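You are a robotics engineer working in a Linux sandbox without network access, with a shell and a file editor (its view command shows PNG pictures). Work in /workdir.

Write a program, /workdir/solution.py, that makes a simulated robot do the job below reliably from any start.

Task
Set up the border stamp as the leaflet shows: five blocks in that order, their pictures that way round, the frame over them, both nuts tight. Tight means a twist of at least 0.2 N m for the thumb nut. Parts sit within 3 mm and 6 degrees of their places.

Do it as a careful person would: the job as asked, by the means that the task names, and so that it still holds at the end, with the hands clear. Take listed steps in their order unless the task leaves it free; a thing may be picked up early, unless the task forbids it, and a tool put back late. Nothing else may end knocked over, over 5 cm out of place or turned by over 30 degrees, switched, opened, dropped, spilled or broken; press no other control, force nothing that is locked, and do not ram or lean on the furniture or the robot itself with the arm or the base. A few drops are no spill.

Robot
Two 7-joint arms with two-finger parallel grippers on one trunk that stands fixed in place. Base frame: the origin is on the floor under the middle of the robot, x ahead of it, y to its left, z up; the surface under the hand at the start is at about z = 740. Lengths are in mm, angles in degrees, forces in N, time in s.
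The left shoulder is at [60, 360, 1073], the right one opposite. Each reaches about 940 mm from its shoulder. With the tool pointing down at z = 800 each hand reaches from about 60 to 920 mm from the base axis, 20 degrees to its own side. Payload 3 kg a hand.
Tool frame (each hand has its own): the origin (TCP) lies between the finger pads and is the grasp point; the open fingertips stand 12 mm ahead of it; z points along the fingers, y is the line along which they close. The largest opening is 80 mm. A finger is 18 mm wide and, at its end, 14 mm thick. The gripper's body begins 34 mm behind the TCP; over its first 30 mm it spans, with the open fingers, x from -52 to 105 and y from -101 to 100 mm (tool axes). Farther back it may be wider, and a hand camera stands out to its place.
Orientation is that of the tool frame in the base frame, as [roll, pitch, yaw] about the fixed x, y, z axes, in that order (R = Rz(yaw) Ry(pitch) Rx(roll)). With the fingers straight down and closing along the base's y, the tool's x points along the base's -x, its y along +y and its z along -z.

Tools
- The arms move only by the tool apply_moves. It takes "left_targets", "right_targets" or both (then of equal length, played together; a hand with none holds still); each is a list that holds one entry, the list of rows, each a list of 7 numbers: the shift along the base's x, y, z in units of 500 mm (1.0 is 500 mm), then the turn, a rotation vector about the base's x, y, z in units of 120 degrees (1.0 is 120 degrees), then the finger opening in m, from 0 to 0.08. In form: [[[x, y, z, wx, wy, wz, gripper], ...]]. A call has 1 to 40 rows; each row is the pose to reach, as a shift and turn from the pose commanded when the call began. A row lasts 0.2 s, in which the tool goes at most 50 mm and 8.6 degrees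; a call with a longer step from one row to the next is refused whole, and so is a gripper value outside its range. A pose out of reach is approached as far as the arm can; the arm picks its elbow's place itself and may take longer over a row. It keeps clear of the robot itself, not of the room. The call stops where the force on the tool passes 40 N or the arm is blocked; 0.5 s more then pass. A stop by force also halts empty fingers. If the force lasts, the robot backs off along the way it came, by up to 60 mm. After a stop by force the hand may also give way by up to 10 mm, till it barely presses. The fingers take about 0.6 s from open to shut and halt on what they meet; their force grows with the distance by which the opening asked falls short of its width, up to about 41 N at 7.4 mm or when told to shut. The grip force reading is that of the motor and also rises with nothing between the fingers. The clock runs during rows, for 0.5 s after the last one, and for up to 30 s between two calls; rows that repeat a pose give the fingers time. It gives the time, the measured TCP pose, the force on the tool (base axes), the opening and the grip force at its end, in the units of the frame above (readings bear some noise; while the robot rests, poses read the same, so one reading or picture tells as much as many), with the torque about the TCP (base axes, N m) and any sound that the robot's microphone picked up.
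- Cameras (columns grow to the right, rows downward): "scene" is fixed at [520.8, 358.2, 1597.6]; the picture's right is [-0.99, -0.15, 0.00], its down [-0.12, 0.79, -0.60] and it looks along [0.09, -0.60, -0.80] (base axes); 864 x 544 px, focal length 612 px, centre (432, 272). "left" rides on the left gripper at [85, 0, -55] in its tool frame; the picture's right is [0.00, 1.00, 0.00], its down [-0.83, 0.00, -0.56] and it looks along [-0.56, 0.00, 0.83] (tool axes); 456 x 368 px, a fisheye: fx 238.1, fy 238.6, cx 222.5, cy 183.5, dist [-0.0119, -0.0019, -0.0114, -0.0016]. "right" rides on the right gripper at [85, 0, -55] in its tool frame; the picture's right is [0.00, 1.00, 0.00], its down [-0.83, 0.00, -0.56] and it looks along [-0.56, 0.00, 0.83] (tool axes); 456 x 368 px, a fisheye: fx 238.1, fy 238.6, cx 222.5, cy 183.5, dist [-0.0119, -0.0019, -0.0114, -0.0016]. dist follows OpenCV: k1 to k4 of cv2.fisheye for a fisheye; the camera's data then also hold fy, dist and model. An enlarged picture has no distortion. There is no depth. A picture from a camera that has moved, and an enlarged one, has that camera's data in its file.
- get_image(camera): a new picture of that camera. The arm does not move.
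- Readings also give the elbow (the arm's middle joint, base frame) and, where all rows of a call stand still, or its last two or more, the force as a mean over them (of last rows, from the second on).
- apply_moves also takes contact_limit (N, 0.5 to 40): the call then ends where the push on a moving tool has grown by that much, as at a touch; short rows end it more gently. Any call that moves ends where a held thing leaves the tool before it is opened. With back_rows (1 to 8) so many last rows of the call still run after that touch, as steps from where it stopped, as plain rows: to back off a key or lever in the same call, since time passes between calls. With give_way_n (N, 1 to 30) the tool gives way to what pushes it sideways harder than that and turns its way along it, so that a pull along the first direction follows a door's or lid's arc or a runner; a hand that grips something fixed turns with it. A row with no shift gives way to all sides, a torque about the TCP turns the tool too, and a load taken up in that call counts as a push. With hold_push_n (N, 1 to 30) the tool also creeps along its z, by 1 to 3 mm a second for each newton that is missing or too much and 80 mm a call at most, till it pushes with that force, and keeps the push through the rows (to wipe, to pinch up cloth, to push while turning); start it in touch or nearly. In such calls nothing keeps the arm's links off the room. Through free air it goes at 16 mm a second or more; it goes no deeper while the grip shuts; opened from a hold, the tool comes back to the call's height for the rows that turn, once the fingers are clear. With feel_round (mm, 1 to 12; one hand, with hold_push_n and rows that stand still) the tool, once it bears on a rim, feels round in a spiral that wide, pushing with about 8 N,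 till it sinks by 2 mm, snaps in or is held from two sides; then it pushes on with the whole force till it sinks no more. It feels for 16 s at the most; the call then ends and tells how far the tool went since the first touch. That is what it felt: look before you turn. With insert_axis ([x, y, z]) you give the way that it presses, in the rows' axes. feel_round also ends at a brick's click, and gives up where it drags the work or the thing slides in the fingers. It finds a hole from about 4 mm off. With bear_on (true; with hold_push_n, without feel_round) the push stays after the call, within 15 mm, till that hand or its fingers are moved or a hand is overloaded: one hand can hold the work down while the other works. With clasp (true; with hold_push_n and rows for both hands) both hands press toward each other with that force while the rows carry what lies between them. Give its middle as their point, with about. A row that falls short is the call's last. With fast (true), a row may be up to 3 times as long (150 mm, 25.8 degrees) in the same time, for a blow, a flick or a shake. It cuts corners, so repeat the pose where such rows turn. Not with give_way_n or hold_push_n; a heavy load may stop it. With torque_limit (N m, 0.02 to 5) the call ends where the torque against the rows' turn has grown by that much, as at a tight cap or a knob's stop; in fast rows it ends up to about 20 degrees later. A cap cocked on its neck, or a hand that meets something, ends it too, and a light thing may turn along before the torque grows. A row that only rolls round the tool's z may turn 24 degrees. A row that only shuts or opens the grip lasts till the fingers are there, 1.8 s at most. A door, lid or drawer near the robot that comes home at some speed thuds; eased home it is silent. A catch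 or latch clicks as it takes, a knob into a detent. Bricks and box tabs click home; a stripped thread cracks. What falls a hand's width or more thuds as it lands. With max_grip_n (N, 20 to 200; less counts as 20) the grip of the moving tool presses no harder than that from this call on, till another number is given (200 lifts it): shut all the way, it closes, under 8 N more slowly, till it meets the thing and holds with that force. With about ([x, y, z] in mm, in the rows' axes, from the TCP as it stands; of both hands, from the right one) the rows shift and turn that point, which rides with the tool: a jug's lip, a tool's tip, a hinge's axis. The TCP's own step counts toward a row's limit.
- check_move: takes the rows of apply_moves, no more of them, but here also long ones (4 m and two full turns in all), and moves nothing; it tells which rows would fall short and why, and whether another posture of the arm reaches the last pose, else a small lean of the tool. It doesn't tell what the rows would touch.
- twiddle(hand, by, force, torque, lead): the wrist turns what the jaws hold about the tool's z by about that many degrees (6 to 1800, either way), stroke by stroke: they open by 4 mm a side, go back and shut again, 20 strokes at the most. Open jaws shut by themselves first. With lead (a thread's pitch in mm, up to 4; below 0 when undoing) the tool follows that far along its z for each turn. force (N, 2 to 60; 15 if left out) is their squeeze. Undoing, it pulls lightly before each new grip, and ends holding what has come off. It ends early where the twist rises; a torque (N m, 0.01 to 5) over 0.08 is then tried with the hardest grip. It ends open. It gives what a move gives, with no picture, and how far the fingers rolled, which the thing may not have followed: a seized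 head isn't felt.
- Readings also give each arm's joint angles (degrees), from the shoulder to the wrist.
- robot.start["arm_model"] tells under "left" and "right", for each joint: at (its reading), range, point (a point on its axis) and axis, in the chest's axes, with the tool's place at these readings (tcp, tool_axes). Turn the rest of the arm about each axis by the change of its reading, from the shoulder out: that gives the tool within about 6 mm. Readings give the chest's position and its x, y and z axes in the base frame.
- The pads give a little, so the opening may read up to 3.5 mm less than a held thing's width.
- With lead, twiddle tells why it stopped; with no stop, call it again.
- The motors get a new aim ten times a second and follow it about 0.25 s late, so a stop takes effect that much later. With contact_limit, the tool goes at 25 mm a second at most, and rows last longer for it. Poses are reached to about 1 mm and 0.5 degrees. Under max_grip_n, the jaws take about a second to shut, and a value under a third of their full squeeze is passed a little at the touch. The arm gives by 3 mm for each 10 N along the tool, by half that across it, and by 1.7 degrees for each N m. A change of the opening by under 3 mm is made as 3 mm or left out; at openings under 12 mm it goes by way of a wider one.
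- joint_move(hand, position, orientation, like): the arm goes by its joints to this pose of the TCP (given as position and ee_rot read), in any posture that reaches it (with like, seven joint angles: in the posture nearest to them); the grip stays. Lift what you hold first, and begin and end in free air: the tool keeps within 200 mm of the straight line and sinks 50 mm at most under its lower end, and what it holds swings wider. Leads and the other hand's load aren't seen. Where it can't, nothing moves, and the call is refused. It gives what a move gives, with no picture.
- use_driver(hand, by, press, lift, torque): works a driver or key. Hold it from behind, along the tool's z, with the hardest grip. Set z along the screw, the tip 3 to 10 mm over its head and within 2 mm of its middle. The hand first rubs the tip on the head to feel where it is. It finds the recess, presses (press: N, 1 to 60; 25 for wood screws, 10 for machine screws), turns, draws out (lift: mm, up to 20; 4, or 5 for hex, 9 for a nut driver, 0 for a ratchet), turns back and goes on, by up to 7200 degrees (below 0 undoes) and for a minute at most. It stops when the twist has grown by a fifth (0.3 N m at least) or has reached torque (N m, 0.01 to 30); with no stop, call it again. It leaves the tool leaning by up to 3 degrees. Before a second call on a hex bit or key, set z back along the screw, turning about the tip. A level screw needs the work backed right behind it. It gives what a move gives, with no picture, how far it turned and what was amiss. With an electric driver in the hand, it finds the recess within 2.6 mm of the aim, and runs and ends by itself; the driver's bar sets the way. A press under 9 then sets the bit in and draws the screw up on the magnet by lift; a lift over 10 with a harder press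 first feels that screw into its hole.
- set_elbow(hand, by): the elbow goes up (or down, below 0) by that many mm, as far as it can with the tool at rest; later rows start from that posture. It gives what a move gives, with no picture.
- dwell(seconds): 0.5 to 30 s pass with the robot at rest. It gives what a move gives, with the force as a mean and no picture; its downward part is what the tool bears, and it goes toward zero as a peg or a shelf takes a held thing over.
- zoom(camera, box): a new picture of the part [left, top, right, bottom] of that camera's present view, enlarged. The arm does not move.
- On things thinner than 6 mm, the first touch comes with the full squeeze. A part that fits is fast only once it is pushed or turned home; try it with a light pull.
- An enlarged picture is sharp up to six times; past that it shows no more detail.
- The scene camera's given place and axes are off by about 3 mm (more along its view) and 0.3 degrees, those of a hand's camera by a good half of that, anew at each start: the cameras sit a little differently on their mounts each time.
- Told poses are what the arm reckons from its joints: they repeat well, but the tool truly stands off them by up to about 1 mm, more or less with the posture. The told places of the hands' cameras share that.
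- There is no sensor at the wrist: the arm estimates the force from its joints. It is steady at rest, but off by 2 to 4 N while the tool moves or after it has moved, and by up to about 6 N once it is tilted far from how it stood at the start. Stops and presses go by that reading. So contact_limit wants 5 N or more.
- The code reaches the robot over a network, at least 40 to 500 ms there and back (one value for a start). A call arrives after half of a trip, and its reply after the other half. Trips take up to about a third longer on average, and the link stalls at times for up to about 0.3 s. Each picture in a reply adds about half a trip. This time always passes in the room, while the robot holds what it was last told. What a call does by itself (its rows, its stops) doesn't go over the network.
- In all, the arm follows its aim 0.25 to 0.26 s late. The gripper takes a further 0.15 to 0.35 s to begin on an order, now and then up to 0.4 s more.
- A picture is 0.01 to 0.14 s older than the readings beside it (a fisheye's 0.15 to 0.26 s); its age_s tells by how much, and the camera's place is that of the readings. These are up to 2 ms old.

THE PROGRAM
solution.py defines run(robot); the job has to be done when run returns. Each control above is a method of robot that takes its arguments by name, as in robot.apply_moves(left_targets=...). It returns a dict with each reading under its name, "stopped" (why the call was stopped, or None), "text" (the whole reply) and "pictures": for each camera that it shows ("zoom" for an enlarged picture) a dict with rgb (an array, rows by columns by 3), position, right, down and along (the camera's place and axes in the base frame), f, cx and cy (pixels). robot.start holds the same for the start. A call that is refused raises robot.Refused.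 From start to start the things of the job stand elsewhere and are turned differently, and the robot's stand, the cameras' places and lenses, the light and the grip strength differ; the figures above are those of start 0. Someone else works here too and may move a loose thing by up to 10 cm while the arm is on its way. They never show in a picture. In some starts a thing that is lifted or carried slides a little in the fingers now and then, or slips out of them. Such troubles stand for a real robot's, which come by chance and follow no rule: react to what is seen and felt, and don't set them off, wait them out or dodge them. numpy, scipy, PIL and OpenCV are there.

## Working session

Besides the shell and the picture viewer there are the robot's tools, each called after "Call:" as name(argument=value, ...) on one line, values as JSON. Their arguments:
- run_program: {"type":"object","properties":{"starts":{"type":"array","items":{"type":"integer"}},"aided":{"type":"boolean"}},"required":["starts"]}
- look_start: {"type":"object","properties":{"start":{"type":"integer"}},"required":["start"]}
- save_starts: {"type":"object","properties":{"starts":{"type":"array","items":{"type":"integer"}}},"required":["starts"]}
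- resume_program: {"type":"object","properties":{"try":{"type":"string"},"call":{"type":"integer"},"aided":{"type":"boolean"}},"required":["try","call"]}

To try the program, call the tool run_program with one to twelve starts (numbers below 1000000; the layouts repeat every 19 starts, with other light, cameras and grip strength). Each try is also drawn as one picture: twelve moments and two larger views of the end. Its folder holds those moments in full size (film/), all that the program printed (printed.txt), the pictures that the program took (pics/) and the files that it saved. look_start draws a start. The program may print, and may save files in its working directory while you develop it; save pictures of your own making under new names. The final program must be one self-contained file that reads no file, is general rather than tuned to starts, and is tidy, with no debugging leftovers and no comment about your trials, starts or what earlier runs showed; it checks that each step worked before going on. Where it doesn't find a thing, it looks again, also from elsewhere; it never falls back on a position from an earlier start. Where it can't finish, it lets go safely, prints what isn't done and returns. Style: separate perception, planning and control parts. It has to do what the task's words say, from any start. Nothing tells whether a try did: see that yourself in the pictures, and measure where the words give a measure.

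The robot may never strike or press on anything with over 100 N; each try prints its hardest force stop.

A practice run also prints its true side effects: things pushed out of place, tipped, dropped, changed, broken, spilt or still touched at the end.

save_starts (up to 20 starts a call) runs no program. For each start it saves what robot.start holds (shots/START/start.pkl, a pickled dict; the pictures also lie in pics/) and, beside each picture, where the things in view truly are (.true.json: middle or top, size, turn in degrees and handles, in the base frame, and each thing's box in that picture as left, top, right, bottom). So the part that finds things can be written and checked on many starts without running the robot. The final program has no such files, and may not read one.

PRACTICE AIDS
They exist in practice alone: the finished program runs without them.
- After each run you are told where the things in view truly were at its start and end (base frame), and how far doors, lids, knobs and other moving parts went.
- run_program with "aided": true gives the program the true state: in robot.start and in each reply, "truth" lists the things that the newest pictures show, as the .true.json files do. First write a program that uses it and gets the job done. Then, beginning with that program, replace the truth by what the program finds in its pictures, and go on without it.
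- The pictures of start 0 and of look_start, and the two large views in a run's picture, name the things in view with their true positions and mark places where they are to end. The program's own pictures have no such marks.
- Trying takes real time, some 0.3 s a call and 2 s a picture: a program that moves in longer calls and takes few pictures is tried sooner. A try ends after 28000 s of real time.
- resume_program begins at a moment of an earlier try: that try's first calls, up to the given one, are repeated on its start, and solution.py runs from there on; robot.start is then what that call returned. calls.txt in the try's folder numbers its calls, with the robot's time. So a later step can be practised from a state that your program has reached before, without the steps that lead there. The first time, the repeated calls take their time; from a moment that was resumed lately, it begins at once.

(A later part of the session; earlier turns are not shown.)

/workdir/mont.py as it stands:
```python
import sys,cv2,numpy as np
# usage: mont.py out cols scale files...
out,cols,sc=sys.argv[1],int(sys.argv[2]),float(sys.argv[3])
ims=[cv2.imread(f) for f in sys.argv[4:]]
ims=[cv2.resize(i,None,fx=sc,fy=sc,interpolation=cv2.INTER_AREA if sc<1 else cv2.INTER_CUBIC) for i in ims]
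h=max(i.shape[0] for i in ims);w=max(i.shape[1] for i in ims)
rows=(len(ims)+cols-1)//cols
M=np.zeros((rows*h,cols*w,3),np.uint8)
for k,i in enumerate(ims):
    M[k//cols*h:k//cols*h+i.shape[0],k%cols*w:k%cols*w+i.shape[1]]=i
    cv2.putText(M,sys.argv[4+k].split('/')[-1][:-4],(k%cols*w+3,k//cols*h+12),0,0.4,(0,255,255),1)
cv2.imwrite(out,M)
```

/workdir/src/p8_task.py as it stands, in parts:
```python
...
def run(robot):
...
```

Call:
run_program(starts=[4,10,16,18,7,12,13,14,15,17,1,5], aided=true)

```text
start 4: the program ran to its end; ended at 1755 s after 610 calls; force stops 0; side effects: none; picture: runs/021_start4/film.png
truly, at the start (base frame, mm): orange carrot block middle [712.0, -325.0, 767.0], turned 47.0 degrees; yellow flower block middle [715.0, 120.0, 767.0], turned -45.0 degrees; pink rabbit block middle [544.0, -439.0, 767.0], turned -117.0 degrees; blue egg block middle [746.0, -87.0, 767.0], turned 88.0 degrees; red heart block middle [809.0, -148.0, 751.0], turned 151.0 degrees; clamp frame middle [566.0, -199.0, 759.0], turned -90.0 degrees; thumb nut middle [578.0, 8.0, 754.0], turned -111.0 degrees; thumb nut middle [597.0, -442.0, 754.0], turned 159.0 degrees; green star block middle [653.0, -379.0, 767.0], turned -90.0 degrees; stamp holder middle [648.0, -199.0, 779.0], turned -90.0 degrees; stamp kit board middle [648.0, -199.0, 763.0], turned -90.0 degrees
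truly, at the end (base frame, mm): orange carrot block middle [650.0, -153.0, 805.0], turned -91.0 degrees; yellow flower block middle [650.0, -178.0, 805.0], turned -91.0 degrees; pink rabbit block middle [649.0, -204.0, 805.0], turned -91.0 degrees; blue egg block middle [649.0, -230.0, 805.0], turned -91.0 degrees; red heart block middle [648.0, -256.0, 805.0], turned -91.0 degrees; clamp frame middle [649.0, -205.0, 795.0], turned 88.0 degrees; thumb nut middle [651.0, -105.0, 805.0], turned -73.0 degrees; thumb nut middle [647.0, -305.0, 805.0], turned -161.0 degrees; green star block middle [651.0, -384.0, 767.0], turned -91.0 degrees; stamp holder middle [649.0, -205.0, 779.0], turned -91.0 degrees
Trying again, as the right nut lies otherwise than it did.
The stamp is set up and both nuts are tight.

start 10: the program ran to its end; ended at 1427 s after 775 calls; force stops 0; side effects: none; picture: runs/021_start10/film.png
truly, at the start (base frame, mm): orange carrot block middle [741.0, -418.0, 767.0], turned -152.0 degrees; yellow flower block middle [798.0, -183.0, 767.0], turned 2.0 degrees; pink rabbit block middle [762.0, -236.0, 767.0], turned 124.0 degrees; blue egg block middle [850.0, 32.0, 751.0], turned 36.0 degrees; red heart block middle [752.0, -178.0, 767.0], turned 56.0 degrees; clamp frame middle [616.0, -149.0, 759.0], turned -90.0 degrees; thumb nut middle [646.0, 130.0, 754.0], turned 47.0 degrees; thumb nut middle [701.0, -488.0, 748.0], turned 0.0 degrees; green star block middle [703.0, -329.0, 767.0], turned -90.0 degrees
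truly, at the end (base frame, mm): orange carrot block middle [738.0, -85.0, 805.0], turned -93.0 degrees; yellow flower block middle [736.0, -110.0, 805.0], turned 87.0 degrees; pink rabbit block middle [735.0, -136.0, 805.0], turned -93.0 degrees; blue egg block middle [734.0, -162.0, 805.0], turned -93.0 degrees; red heart block middle [732.0, -188.0, 805.0], turned -93.0 degrees; clamp frame middle [735.0, -136.0, 795.0], turned -93.0 degrees; thumb nut middle [740.0, -36.0, 805.0], turned 80.0 degrees; thumb nut middle [707.0, -491.0, 747.0], turned -13.0 degrees
Trying again, as the pink block has slipped out of the fingers.
Trying again, as the hand cannot get at the blue block.
Trying again, as the hand cannot get at the blue block.
Trying again, as the hand cannot get at the blue block.
Trying again, as the hand cannot get at the blue block.
Trying again, as the fingers did not get a proper hold of the blue block.
Trying again, as the fingers did not get a proper hold of the blue block.
Trying again, as the blue block cannot be made out in the fingers.
Trying again, as the blue block lies otherwise than it did.
Trying again, as the left nut cannot be made out on its stud.
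Trying again, as the left nut cannot be made out on its stud.
Trying again, as the left nut cannot be made out on its stud.
Trying again, as the left nut cannot be made out on its stud.
Trying again, as the arm fell short of its aim.
Trying again, as the left nut cannot be made out on its stud.
Giving up: the left nut is nowhere to be seen.
Not done: the left nut is not in its place; the right nut is not in its place; the left nut is not tight; the right nut is not tight.

start 16: the program ran to its end; ended at 1145 s after 546 calls; force stops 0; side effects: none; picture: runs/021_start16/film.png
truly, at the start (base frame, mm): orange carrot block middle [845.0, -271.0, 761.0], turned -91.0 degrees; yellow flower block middle [691.0, 106.0, 767.0], turned -84.0 degrees; pink rabbit block middle [748.0, -400.0, 767.0], turned -38.0 degrees; blue egg block middle [768.0, 117.0, 767.0], turned 158.0 degrees; red heart block middle [800.0, -99.0, 767.0], turned -16.0 degrees; clamp frame middle [616.0, -199.0, 759.0], turned -90.0 degrees; thumb nut middle [633.0, 10.0, 754.0], turned 71.0 degrees; thumb nut middle [775.0, -310.0, 754.0], turned 119.0 degrees; green star block middle [703.0, -379.0, 767.0], turned -90.0 degrees; stamp holder middle [698.0, -199.0, 779.0], turned -90.0 degrees; stamp kit board middle [698.0, -199.0, 763.0], turned -90.0 degrees
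truly, at the end (base frame, mm): orange carrot block middle [759.0, -130.0, 805.0], turned -94.0 degrees; yellow flower block middle [757.0, -157.0, 805.0], turned -94.0 degrees; pink rabbit block middle [755.0, -182.0, 805.0], turned -94.0 degrees; blue egg block middle [753.0, -208.0, 805.0], turned -94.0 degrees; red heart block middle [752.0, -234.0, 805.0], turned -94.0 degrees; clamp frame middle [756.0, -183.0, 795.0], turned 86.0 degrees; thumb nut middle [762.0, -83.0, 805.0], turned 45.0 degrees; thumb nut middle [824.0, -298.0, 754.0], turned 115.0 degrees
Trying again, as the left nut cannot be made out on its stud.
Trying again, as the left nut cannot be made out on its stud.
Trying again, as the left nut cannot be made out on its stud.
Trying again, as the left nut cannot be made out on its stud.
Trying again, as the left nut cannot be made out on its stud.
Trying again, as the left nut cannot be made out on its stud.
Trying again, as the left nut cannot be made out on its stud.
Trying again, as the left nut cannot be made out on its stud.
Trying again, as the left nut cannot be made out on its stud.
Giving up: could not screw the left nut down.
Not done: the left nut is not in its place; the right nut is not in its place; the left nut is not tight; the right nut is not tight.

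start 18: the program ran to its end; ended at 1402 s after 599 calls; force stops 0; side effects: none; picture: runs/021_start18/film.png
truly, at the start (base frame, mm): orange carrot block middle [834.0, -226.0, 763.0], turned -75.0 degrees; yellow flower block middle [836.0, -103.0, 760.0], turned 34.0 degrees; pink rabbit block middle [765.0, -257.0, 767.0], turned 73.0 degrees; blue egg block middle [852.0, 86.0, 751.0], turned -48.0 degrees; red heart block middle [786.0, -146.0, 767.0], turned 84.0 degrees; clamp frame middle [616.0, -149.0, 759.0], turned -90.0 degrees; thumb nut middle [607.0, 7.0, 754.0], turned -123.0 degrees; thumb nut middle [659.0, -372.0, 754.0], turned -103.0 degrees; stamp holder middle [698.0, -149.0, 779.0], turned -90.0 degrees; green star block middle [703.0, -329.0, 767.0], turned -90.0 degrees; stamp kit board middle [698.0, -149.0, 763.0], turned -90.0 degrees
truly, at the end (base frame, mm): orange carrot block middle [702.0, -100.0, 805.0], turned -91.0 degrees; yellow flower block middle [701.0, -126.0, 805.0], turned 89.0 degrees; pink rabbit block middle [701.0, -152.0, 805.0], turned -90.0 degrees; blue egg block middle [700.0, -178.0, 805.0], turned -90.0 degrees; red heart block middle [700.0, -204.0, 805.0], turned -91.0 degrees; clamp frame middle [701.0, -152.0, 795.0], turned -91.0 degrees; thumb nut middle [702.0, -52.0, 805.0], turned -70.0 degrees; thumb nut middle [699.0, -252.0, 805.0], turned -64.0 degrees; green star block middle [704.0, -332.0, 767.0], turned -91.0 degrees
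The stamp is set up and both nuts are tight.

start 7: the program ran to its end; ended at 75 s after 42 calls; force stops 0; side effects: none; picture: runs/021_start7/film.png
truly, at the start (base frame, mm): orange carrot block middle [739.0, -386.0, 767.0], turned 150.0 degrees; yellow flower block middle [630.0, 42.0, 767.0], turned 160.0 degrees; pink rabbit block middle [586.0, -405.0, 767.0], turned 23.0 degrees; blue egg block middle [787.0, -58.0, 760.0], turned 156.0 degrees; red heart block middle [681.0, 200.0, 763.0], turned 154.0 degrees; clamp frame middle [566.0, -149.0, 759.0], turned -90.0 degrees; thumb nut middle [555.0, 145.0, 754.0], turned 157.0 degrees; thumb nut middle [704.0, -306.0, 754.0], turned 133.0 degrees; green star block middle [653.0, -329.0, 767.0], turned -90.0 degrees; stamp holder middle [648.0, -149.0, 779.0], turned -90.0 degrees; stamp kit board middle [648.0, -149.0, 763.0], turned -90.0 degrees
truly, at the end (base frame, mm): orange carrot block middle [739.0, -386.0, 767.0], turned 150.0 degrees; yellow flower block middle [630.0, 42.0, 767.0], turned 160.0 degrees; pink rabbit block middle [586.0, -405.0, 767.0], turned 23.0 degrees; blue egg block middle [787.0, -58.0, 760.0], turned 156.0 degrees; red heart block middle [681.0, 200.0, 763.0], turned 154.0 degrees; clamp frame middle [566.0, -149.0, 759.0], turned -90.0 degrees; thumb nut middle [555.0, 145.0, 754.0], turned 157.0 degrees; thumb nut middle [704.0, -306.0, 754.0], turned 133.0 degrees; green star block middle [653.0, -329.0, 767.0], turned -90.0 degrees
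Trying again, as the holder is not to be seen.
Trying again, as the holder is not to be seen.
Trying again, as the holder is not to be seen.
Trying again, as the holder is not to be seen.
Giving up: could not find the holder.
Not done: no part is set up.

start 12: the program ran to its end; ended at 2226 s after 1215 calls; force stops 0; side effects: none; picture: runs/021_start12/film.png
truly, at the start (base frame, mm): orange carrot block middle [745.0, -323.0, 767.0], turned 171.0 degrees; yellow flower block middle [785.0, 0.0, 760.0], turned 162.0 degrees; pink rabbit block middle [488.0, -394.0, 752.0], turned 67.0 degrees; blue egg block middle [728.0, -155.0, 767.0], turned -121.0 degrees; red heart block middle [712.0, -40.0, 767.0], turned -136.0 degrees; clamp frame middle [566.0, -249.0, 759.0], turned -90.0 degrees; thumb nut middle [617.0, -56.0, 754.0], turned -142.0 degrees; thumb nut middle [606.0, -402.0, 754.0], turned 171.0 degrees; stamp holder middle [648.0, -249.0, 779.0], turned -90.0 degrees; green star block middle [653.0, -429.0, 767.0], turned -90.0 degrees; stamp kit board middle [648.0, -249.0, 763.0], turned -90.0 degrees
truly, at the end (base frame, mm): orange carrot block middle [464.0, -321.0, 760.0], turned -91.0 degrees; yellow flower block middle [785.0, 0.0, 760.0], turned 162.0 degrees; pink rabbit block middle [488.0, -394.0, 752.0], turned 67.0 degrees; blue egg block middle [729.0, -154.0, 767.0], turned -121.0 degrees; red heart block middle [713.0, -39.0, 767.0], turned -136.0 degrees; clamp frame middle [463.0, -122.0, 743.0], turned 90.0 degrees; thumb nut middle [618.0, -55.0, 754.0], turned -142.0 degrees; thumb nut middle [607.0, -401.0, 754.0], turned 171.0 degrees; green star block middle [654.0, -428.0, 767.0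], turned -90.0 degrees; stamp holder middle [649.0, -248.0, 779.0], turned -90.0 degrees; stamp kit board middle [649.0, -248.0, 763.0], turned -90.0 degrees
Trying again, as the orange block does not go into its seat.
Trying again, as the orange block does not go into its seat.
Trying again, as the orange block does not go into its seat.
Trying again, as the orange block does not go into its seat.
Trying again, as the orange block does not go into its seat.
Trying again, as the orange block does not go into its seat.
Trying again, as the orange block does not go into its seat.
Trying again, as the orange block does not go into its seat.
Trying again, as the orange block does not go into its seat.
Trying again, as the orange block does not go into its seat.
Trying again, as the orange block does not go into its seat.
Trying again, as the orange block does not go into its seat.
Trying again, as the orange block does not go into its seat.
Trying again, as the orange block does not go into its seat.
Giving up: could not seat the orange block.
Not done: the orange block is not in its place; the yellow block is not in its place; the pink block is not in its place; the blue block is not in its place; the red block is not in its place; the frame is not in its place; the right nut is not in its place; the left nut is not in its place; the right nut is not tight; the left nut is not tight.

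start 13: the program ran to its end; ended at 1030 s after 508 calls; force stops 0; side effects: none; picture: runs/021_start13/film.png
truly, at the start (base frame, mm): orange carrot block middle [789.0, -282.0, 767.0], turned -179.0 degrees; yellow flower block middle [814.0, -85.0, 767.0], turned 134.0 degrees; pink rabbit block middle [753.0, -435.0, 767.0], turned -38.0 degrees; blue egg block middle [725.0, 137.0, 767.0], turned -26.0 degrees; red heart block middle [768.0, 210.0, 751.0], turned 27.0 degrees; clamp frame middle [616.0, -149.0, 759.0], turned -90.0 degrees; thumb nut middle [653.0, 10.0, 754.0], turned -2.0 degrees; thumb nut middle [837.0, -304.0, 747.0], turned 71.0 degrees; stamp holder middle [698.0, -149.0, 779.0], turned -90.0 degrees; stamp kit board middle [698.0, -149.0, 763.0], turned -90.0 degrees; green star block middle [703.0, -329.0, 767.0], turned -90.0 degrees
truly, at the end (base frame, mm): orange carrot block middle [698.0, -98.0, 805.0], turned -90.0 degrees; yellow flower block middle [698.0, -124.0, 805.0], turned 90.0 degrees; pink rabbit block middle [698.0, -150.0, 805.0], turned -90.0 degrees; blue egg block middle [698.0, -176.0, 805.0], turned -90.0 degrees; red heart block middle [698.0, -202.0, 805.0], turned -90.0 degrees; clamp frame middle [698.0, -149.0, 795.0], turned -90.0 degrees; thumb nut middle [698.0, -50.0, 805.0], turned -37.0 degrees; thumb nut middle [698.0, -250.0, 805.0], turned 82.0 degrees; green star block middle [702.0, -329.0, 767.0], turned -90.0 degrees
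Trying again, as the red block lies otherwise than it did.
Trying again, as the red block lies otherwise than it did.
The stamp is set up and both nuts are tight.

start 14: the program ran to its end; ended at 1263 s after 498 calls; force stops 0; side effects: none; picture: runs/021_start14/film.png
truly, at the start (base frame, mm): orange carrot block middle [618.0, -471.0, 767.0], turned 177.0 degrees; yellow flower block middle [654.0, 198.0, 760.0], turned 99.0 degrees; pink rabbit block middle [643.0, -390.0, 767.0], turned -32.0 degrees; blue egg block middle [740.0, -103.0, 767.0], turned 69.0 degrees; red heart block middle [807.0, 130.0, 752.0], turned 100.0 degrees; clamp frame middle [566.0, -149.0, 759.0], turned -90.0 degrees; thumb nut middle [597.0, 114.0, 754.0], turned 41.0 degrees; thumb nut middle [529.0, -362.0, 754.0], turned 137.0 degrees; green star block middle [653.0, -329.0, 767.0], turned -90.0 degrees; stamp holder middle [648.0, -149.0, 779.0], turned -90.0 degrees; stamp kit board middle [648.0, -149.0, 763.0], turned -90.0 degrees
truly, at the end (base frame, mm): orange carrot block middle [652.0, -98.0, 805.0], turned -90.0 degrees; yellow flower block middle [652.0, -124.0, 805.0], turned 90.0 degrees; pink rabbit block middle [652.0, -150.0, 805.0], turned -91.0 degrees; blue egg block middle [652.0, -176.0, 805.0], turned -90.0 degrees; red heart block middle [651.0, -202.0, 805.0], turned -91.0 degrees; clamp frame middle [652.0, -150.0, 795.0], turned -91.0 degrees; thumb nut middle [652.0, -50.0, 805.0], turned 53.0 degrees; thumb nut middle [651.0, -250.0, 805.0], turned 133.0 degrees; green star block middle [654.0, -330.0, 767.0], turned -90.0 degrees
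The stamp is set up and both nuts are tight.

start 15: the program ran to its end; ended at 621 s after 408 calls; force stops 0; side effects: none; picture: runs/021_start15/film.png
truly, at the start (base frame, mm): orange carrot block middle [598.0, -414.0, 767.0], turned 178.0 degrees; yellow flower block middle [813.0, -148.0, 752.0], turned -91.0 degrees; pink rabbit block middle [779.0, -458.0, 764.0], turned -46.0 degrees; blue egg block middle [726.0, -63.0, 767.0], turned 161.0 degrees; red heart block middle [657.0, 94.0, 767.0], turned 72.0 degrees; clamp frame middle [566.0, -199.0, 759.0], turned -90.0 degrees; thumb nut middle [616.0, -41.0, 754.0], turned -80.0 degrees; thumb nut middle [706.0, -525.0, 754.0], turned 16.0 degrees; green star block middle [653.0, -379.0, 767.0], turned -90.0 degrees; stamp holder middle [648.0, -199.0, 779.0], turned -90.0 degrees; stamp kit board middle [648.0, -199.0, 763.0], turned -90.0 degrees
truly, at the end (base frame, mm): orange carrot block middle [648.0, -147.0, 805.0], turned -90.0 degrees; yellow flower block middle [463.0, 2.0, 752.0], turned -88.0 degrees; pink rabbit block middle [779.0, -458.0, 764.0], turned -46.0 degrees; blue egg block middle [726.0, -63.0, 767.0], turned 161.0 degrees; red heart block middle [657.0, 94.0, 767.0], turned 72.0 degrees; clamp frame middle [462.0, -198.0, 743.0], turned -90.0 degrees; thumb nut middle [616.0, -41.0, 754.0], turned -80.0 degrees; thumb nut middle [706.0, -525.0, 754.0], turned 16.0 degrees; green star block middle [653.0, -379.0, 767.0], turned -90.0 degrees; stamp holder middle [648.0, -199.0, 779.0], turned -90.0 degrees
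Giving up: could not seat the yellow block.
Not done: the yellow block is not in its place; the pink block is not in its place; the blue block is not in its place; the red block is not in its place; the frame is not in its place; the left nut is not in its place; the right nut is not in its place; the left nut is not tight; the right nut is not tight.

start 17: the program ran to its end; ended at 1259 s after 528 calls; force stops 0; side effects: none; picture: runs/021_start17/film.png
truly, at the start (base frame, mm): orange carrot block middle [761.0, -349.0, 767.0], turned -72.0 degrees; yellow flower block middle [850.0, -148.0, 751.0], turned -21.0 degrees; pink rabbit block middle [656.0, -412.0, 767.0], turned -127.0 degrees; blue egg block middle [743.0, 84.0, 767.0], turned 131.0 degrees; red heart block middle [754.0, -110.0, 767.0], turned 14.0 degrees; clamp frame middle [616.0, -149.0, 759.0], turned -90.0 degrees; thumb nut middle [636.0, 57.0, 754.0], turned 29.0 degrees; thumb nut middle [746.0, -255.0, 754.0], turned -179.0 degrees; green star block middle [703.0, -329.0, 767.0], turned -90.0 degrees; stamp holder middle [698.0, -149.0, 779.0], turned -90.0 degrees; stamp kit board middle [698.0, -149.0, 763.0], turned -90.0 degrees
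truly, at the end (base frame, mm): orange carrot block middle [693.0, -97.0, 805.0], turned -91.0 degrees; yellow flower block middle [693.0, -123.0, 805.0], turned 89.0 degrees; pink rabbit block middle [692.0, -149.0, 805.0], turned -91.0 degrees; blue egg block middle [692.0, -175.0, 805.0], turned -91.0 degrees; red heart block middle [691.0, -201.0, 805.0], turned -91.0 degrees; clamp frame middle [693.0, -150.0, 795.0], turned -91.0 degrees; thumb nut middle [694.0, -49.0, 805.0], turned 86.0 degrees; thumb nut middle [690.0, -249.0, 805.0], turned 45.0 degrees; green star block middle [695.0, -330.0, 767.0], turned -91.0 degrees
Trying again, as the right nut cannot be made out on its stud.
Trying again, as the right nut cannot be made out on its stud.
Trying again, as the right nut cannot be made out on its stud.
Trying again, as the right nut cannot be made out on its stud.
Trying again, as the right nut cannot be made out on its stud.
Trying again, as the right nut cannot be made out on its stud.
Trying again, as the right nut cannot be made out on its stud.
Trying again, as the right nut cannot be made out on its stud.
Trying again, as the right nut cannot be made out on its stud.
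Giving up: could not screw the right nut down.
Not done: the right nut is not in its place; the left nut is not tight; the right nut is not tight.

start 1: the program ran to its end; ended at 1049 s after 603 calls; force stops 0; side effects: none; picture: runs/021_start1/film.png
truly, at the start (base frame, mm): orange carrot block middle [837.0, -269.0, 760.0], turned -80.0 degrees; yellow flower block middle [752.0, 126.0, 767.0], turned 140.0 degrees; pink rabbit block middle [779.0, -362.0, 767.0], turned -46.0 degrees; blue egg block middle [791.0, -160.0, 767.0], turned -170.0 degrees; red heart block middle [806.0, 105.0, 767.0], turned 153.0 degrees; clamp frame middle [616.0, -149.0, 759.0], turned -90.0 degrees; thumb nut middle [642.0, 101.0, 754.0], turned 1.0 degrees; thumb nut middle [572.0, -422.0, 751.0], turned 164.0 degrees; stamp holder middle [698.0, -149.0, 779.0], turned -90.0 degrees; green star block middle [703.0, -329.0, 767.0], turned -90.0 degrees; stamp kit board middle [698.0, -149.0, 763.0], turned -90.0 degrees
truly, at the end (base frame, mm): orange carrot block middle [837.0, -269.0, 760.0], turned -80.0 degrees; yellow flower block middle [752.0, 126.0, 767.0], turned 140.0 degrees; pink rabbit block middle [779.0, -362.0, 767.0], turned -46.0 degrees; blue egg block middle [791.0, -160.0, 767.0], turned -170.0 degrees; red heart block middle [806.0, 105.0, 767.0], turned 153.0 degrees; clamp frame middle [514.0, -148.0, 743.0], turned -90.0 degrees; thumb nut middle [642.0, 101.0, 754.0], turned 1.0 degrees; thumb nut middle [575.0, -725.0, 753.0], turned 103.0 degrees; green star block middle [703.0, -329.0, 767.0], turned -90.0 degrees
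Trying again, as the right nut has slipped out of the fingers.
Trying again, as the arm fell short of its aim.
Trying again, as the arm fell short of its aim.
Giving up: the right nut is nowhere to be seen.
Not done: the orange block is not in its place; the yellow block is not in its place; the pink block is not in its place; the blue block is not in its place; the red block is not in its place; the frame is not in its place; the left nut is not in its place; the right nut is not in its place; the left nut is not tight; the right nut is not tight.

start 5: the program ran to its end; ended at 957 s after 431 calls; force stops 0; side effects: none; picture: runs/021_start5/film.png
truly, at the start (base frame, mm): orange carrot block middle [539.0, -430.0, 767.0], turned -74.0 degrees; yellow flower block middle [756.0, 13.0, 767.0], turned -19.0 degrees; pink rabbit block middle [605.0, -342.0, 767.0], turned 153.0 degrees; blue egg block middle [709.0, 76.0, 767.0], turned -32.0 degrees; red heart block middle [707.0, -147.0, 767.0], turned -127.0 degrees; clamp frame middle [566.0, -149.0, 759.0], turned -90.0 degrees; thumb nut middle [702.0, -261.0, 754.0], turned -136.0 degrees; thumb nut middle [512.0, -309.0, 747.0], turned 85.0 degrees; green star block middle [653.0, -329.0, 767.0], turned -90.0 degrees; stamp holder middle [648.0, -149.0, 779.0], turned -90.0 degrees; stamp kit board middle [648.0, -149.0, 763.0], turned -90.0 degrees
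truly, at the end (base frame, mm): orange carrot block middle [648.0, -99.0, 805.0], turned -90.0 degrees; yellow flower block middle [648.0, -125.0, 805.0], turned -90.0 degrees; pink rabbit block middle [648.0, -151.0, 805.0], turned -91.0 degrees; blue egg block middle [648.0, -177.0, 805.0], turned -90.0 degrees; red heart block middle [647.0, -202.0, 805.0], turned -90.0 degrees; clamp frame middle [648.0, -151.0, 795.0], turned -90.0 degrees; thumb nut middle [649.0, -51.0, 805.0], turned -63.0 degrees; thumb nut middle [647.0, -251.0, 805.0], turned 146.0 degrees; green star block middle [652.0, -331.0, 767.0], turned -90.0 degrees
The stamp is set up and both nuts are tight.
```

```bash
cd /workdir
for s in 16 17 10 4 13; do echo == $s; grep "twiddle \(True\|False\)\|proof\|see .* nut 2.* 8[01][0-9]\.\]" runs/021_start$s/out.txt | sed "s/'stopped: the twist.*//; s/fingers //; s/err.*//" | cut -c1-130 | head -14; done
```

```text
== 16
[337 p88 t612]  twiddle False [ 698.8  -99.   817.5   -0.     0.4 -100.3] ['rolled: 1090.0', 'strokes: 7']
[343 p90 t622]  see left nut 2 r0.95 [698. -99. 808.] 
[351 p91 t696]  twiddle False [698.8 -98.7 815.3   0.1  -0.2 -99.7] ['rolled: 1090.0', 'strokes: 7']
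[358 p93 t710]  see left nut 2 r0.94 [698. -99. 804.] 
[366 p94 t788]  twiddle False [700.4 -99.8 812.8   0.1   0.2 -55.8] ['rolled: 867.0', 'strokes: 7']
[373 p96 t802]  see left nut 2 r0.91 [ 700. -100.  805.] 
[381 p97 t854]  twiddle False [ 700.8 -101.   814.2    0.4   -0.6   81.2] ['rolled: 190.0', 'strokes: 2', 'stopped: the grip shut 
== 17
[360 p96 t630]  twiddle False [698.3 -48.4 817.   -0.2  -0.6 -90.6] ['rolled: 1080.0', 'strokes: 7']
[366 p98 t639]  see left nut 2 r0.94 [698. -48. 807.] 
[374 p99 t717]  twiddle False [698.7 -49.  814.4  -0.3   0.6 -90.4] ['rolled: 1080.0', 'strokes: 7']
[380 p101 t726]  see left nut 2 r0.94 [698. -48. 805.] 
[388 p102 t754]  twiddle True [698.8 -49.8 813.    0.1   0.1  99.6] ['rolled: 47.0', 'strokes: 2', 
[394 p104 t763]  see left nut 2 r0.93 [698. -48. 804.] 
[443 p114 t914]  twiddle False [ 695.3 -249.3  817.7    0.3   -0.1 -119.9] ['rolled: 1110.0', 'strokes: 7']
[449 p116 t923]  see right nut 2 r0.95 [ 695. -249.  808.] 
[457 p117 t1003]  twiddle False [ 694.1 -250.   814.6    0.1    0.3 -119.9] ['rolled: 1110.0', 'strokes: 7']
[464 p119 t1018]  see right nut 2 r0.93 [ 694. -249.  804.] 
[472 p120 t1097]  twiddle False [ 692.3 -251.   814.8   -0.     0.4 -118.2] ['rolled: 930.0', 'strokes: 6']
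[479 p122 t1111]  see right nut 2 r0.95 [ 692. -248.  805.] 
[487 p123 t1187]  twiddle False [ 690.  -249.3  813.9    0.4   -0.1 -118.4] ['rolled: 751.0', 'strokes: 7']
[494 p125 t1202]  see right nut 2 r0.93 [ 690. -249.  804.] 
== 10
[451 p114 t753]  twiddle False [ 697.8  -49.4  817.3   -0.1   -0.2 -100.5] ['rolled: 1090.0', 'strokes: 7']
[458 p116 t767]  see left nut 2 r0.85 [697. -49. 807.] 
[466 p117 t843]  twiddle False [ 697.4  -49.6  814.9   -0.1   -0.8 -100.8] ['rolled: 1090.0', 'strokes: 7']
[473 p119 t857]  see left nut 2 r0.90 [696. -49. 805.] 
[481 p120 t924]  twiddle False [697.3 -50.7 814.2   0.4  -0.1  79.2] ['rolled: 550.0', 'strokes: 4', 'stopped: the grip shut on no
[487 p122 t932]  see left nut 2 r0.77 l0.77 [740. -36. 805.] 
[493 p125 t941]  see left nut 2 r0.90 [739. -37. 805.] 
[497 p127 t947]  see left nut 2 r0.59 l0.67 [740. -37. 805.] 
[501 p129 t952]  see left nut 2 r0.58 l0.88 [740. -36. 803.] 
[552 p152 t1039]  see left nut 2 r0.92 [740. -37. 805.] 
== 4
[386 p98 t797]  twiddle False [ 647.9 -299.   815.8   -0.    -0.9 -130.7] ['rolled: 1120.0', 'strokes: 7']
[394 p100 t817]  see right nut 2 r0.92 [ 648. -300.  807.] 
[402 p101 t895]  twiddle False [ 647.3 -299.8  813.2   -0.1    0.1 -130.8] ['rolled: 1120.0', 'strokes: 7']
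[410 p103 t915]  see right nut 2 r0.92 [ 648. -300.  804.] 
[418 p104 t993]  twiddle False [ 646.3 -298.4  815.6    0.5   -0.4 -130.4] ['rolled: 940.0', 'strokes: 7']
[426 p106 t1013]  see right nut 2 r0.92 [ 646. -300.  804.] 
[434 p107 t1100]  twiddle False [ 645.5 -300.   815.     0.1    0.  -129.6] ['rolled: 1120.0', 'strokes: 8']
[442 p109 t1120]  see right nut 2 r0.90 [ 645. -302.  804.] 
[450 p110 t1170]  twiddle True [ 644.  -301.7  813.2   -0.3    0.    43.8] ['rolled: 275.0', 'strokes: 5', 
[456 p112 t1180]  see right nut 2 r0.90 [ 644. -303.  804.] 
[505 p122 t1328]  twiddle False [ 645.8 -102.2  819.3    0.6    0.2 -111.1] ['rolled: 1100.0', 'strokes: 7']
[511 p124 t1339]  see left nut 2 r0.93 [ 646. -103.  808.] 
[519 p125 t1419]  twiddle False [ 647.2 -100.8  815.4    0.2    0.7 -110.9] ['rolled: 1100.0', 'strokes: 7']
[525 p127 t1429]  see left nut 2 r0.91 [ 647. -102.  804.] 
== 13
[361 p94 t586]  twiddle False [697.7 -48.4 816.5  -0.2   0.5 -90.3] ['rolled: 1080.0', 'strokes: 7']
[367 p96 t595]  see left nut 2 r0.90 [698. -49. 807.] 
[375 p97 t670]  twiddle False [698.4 -49.2 814.3  -0.6   0.2 -90.3] ['rolled: 1080.0', 'strokes: 7']
[381 p99 t679]  see left nut 2 r0.89 [699. -49. 805.] 
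[389 p100 t707]  twiddle True [699.  -48.4 813.5   0.1  -0.   65.5] ['rolled: 76.0', 'strokes: 2', 
[395 p102 t715]  see left nut 2 r0.92 [699. -48. 804.] 
[433 p111 t830]  twiddle False [ 698.3 -248.8  816.4   -0.1    0.1 -120.5] ['rolled: 1110.0', 'strokes: 7']
[439 p113 t838]  see right nut 2 r0.93 [ 699. -249.  807.] 
[447 p114 t916]  twiddle False [ 697.7 -249.5  812.9    0.3   -0.5 -120.5] ['rolled: 1110.0', 'strokes: 7']
[453 p116 t925]  see right nut 2 r0.88 [ 699. -249.  805.] 
[461 p117 t965]  twiddle True [ 697.9 -249.8  813.6   -0.2   -0.2   40.1] ['rolled: 225.0', 'strokes: 4', 
[467 p119 t973]  see right nut 2 r0.92 [ 699. -249.  804.] 
[476 p120 t988]  proof True [698.3 -48.7 813.4   0.    0.3  87.2] [-0.06, 0.13, -0.01]
[482 p122 t996]  see left nut 2 r0.90 [699. -49. 805.] 
```

```bash
cd /workdir; grep "twiddle" runs/021_start{16,10}/out.txt | tail -6 | cut -c1-400 | grep "grip shut"; grep -h "proof\|twiddle True" runs/021_start{4,18,14,5,13}/out.txt | cut -c1-100; grep -n twiddle runs/021_start16/calls.txt | tail -2 | cut -c1-300; ls runs/021_start16/film; python3 - <<'E'
import glob,subprocess
def p(s,k): return sorted(glob.glob(f'/workdir/runs/021_start{s}/pics/*.png'))[k+2]
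subprocess.run(['python3','mont.py','tmp.png','4','0.8']+[p(16,k) for k in (93,94,96,97)]+[p(16,98),p(16,99),p(10,120),p(10,122)])
E
```

```text
runs/021_start16/out.txt:[381 p97 t854]    stopped: twiddle the grip shut on nothing 
runs/021_start16/out.txt:[381 p97 t854]  twiddle False [ 700.8 -101.   814.2    0.4   -0.6   81.2] ['fingers rolled: 190.0', 'strokes: 2', 'stopped: the grip shut on nothing']
runs/021_start10/out.txt:[481 p120 t924]    stopped: twiddle the grip shut on nothing 
runs/021_start10/out.txt:[481 p120 t924]  twiddle False [697.3 -50.7 814.2   0.4  -0.1  79.2] ['fingers rolled: 550.0', 'strokes: 4', 'stopped: the grip shut on nothing']
[450 p110 t1170]  twiddle True [ 644.  -301.7  813.2   -0.3    0.    43.8] ['fingers rolled: 275.0',
[561 p134 t1674]  twiddle True [ 650.2 -104.5  814.8    0.     0.6   -2.5] ['fingers rolled: 627.0',
[579 p138 t1704]  proof True [ 647.  -307.4  815.     0.1   -0.2   89.4] [-0.12, 0.16, -0.25]
[594 p141 t1732]  proof True [ 651.1 -105.6  814.2    0.3   -0.2   89.3] [-0.59, 0.14, 0.13]
[441 p114 t958]  twiddle True [702.4 -50.2 815.1   0.1  -0.1  -4.2] ['fingers rolled: 415.0', 'strok
[523 p132 t1246]  twiddle True [ 699.8 -251.9  814.5    0.1    0.1  -32. ] ['fingers rolled: 471.0',
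[538 p135 t1274]  proof False [702.  -51.7 812.9  -0.    0.1  50.6] [0.1, -0.27, 0.12]
[552 p138 t1325]  twiddle True [702.  -51.1 814.4   0.3   0.1 -56.6] ['fingers rolled: 326.0', 'stro
[567 p141 t1352]  proof True [702.3 -52.4 814.5   0.    0.3  63.3] [0.1, -0.24, 0.08]
[582 p144 t1379]  proof True [ 699.7 -252.   814.     0.     0.1   67.7] [0.17, -0.05, 0.02]
[383 p98 t884]  twiddle True [ 646.2 -249.8  813.5   -0.1    0.1   57. ] ['fingers rolled: 754.0', '
[452 p113 t1186]  twiddle True [650.3 -50.6 812.2  -0.2  -0.1  56.9] ['fingers rolled: 451.0', 'stro
[467 p116 t1214]  proof True [ 650.1 -249.7  813.2    0.1   -0.    85.2] [0.35, 0.1, 0.0]
[482 p119 t1241]  proof True [652.  -50.2 813.8   0.1  -0.3  88.2] [0.35, 0.0, 0.0]
[313 p84 t607]  twiddle True [649.1 -48.9 813.6  -0.3   0.3  45.6] ['fingers rolled: 405.0', 'stroke
[383 p99 t886]  twiddle True [ 648.8 -250.8  814.6   -0.2    0.1   12.2] ['fingers rolled: 617.0', '
[399 p102 t913]  proof True [648.2 -50.  813.2   0.   -0.2  70.4] [-0.32, -0.07, -0.08]
[414 p105 t938]  proof True [ 647.6 -250.7  814.7    0.2   -0.2   67.3] [0.0, -0.06, 0.15]
[389 p100 t707]  twiddle True [699.  -48.4 813.5   0.1  -0.   65.5] ['fingers rolled: 76.0', 'stroke
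[461 p117 t965]  twiddle True [ 697.9 -249.8  813.6   -0.2   -0.2   40.1] ['fingers rolled: 225.0', 
[476 p120 t988]  proof True [698.3 -48.7 813.4   0.    0.3  87.2] [-0.06, 0.13, -0.01]
[491 p123 t1010]  proof True [ 698.7 -248.9  813.9    0.     0.    88.9] [0.03, 0.12, -0.03]
366:366 788.3 s twiddle
381:381 853.7 s twiddle
00_0s.png
01_37s.png
02_69s.png
03_114s.png
04_166s.png
05_207s.png
06_289s.png
07_361s.png
08_498s.png
09_901s.png
10_999s.png
11_1145s.png
```

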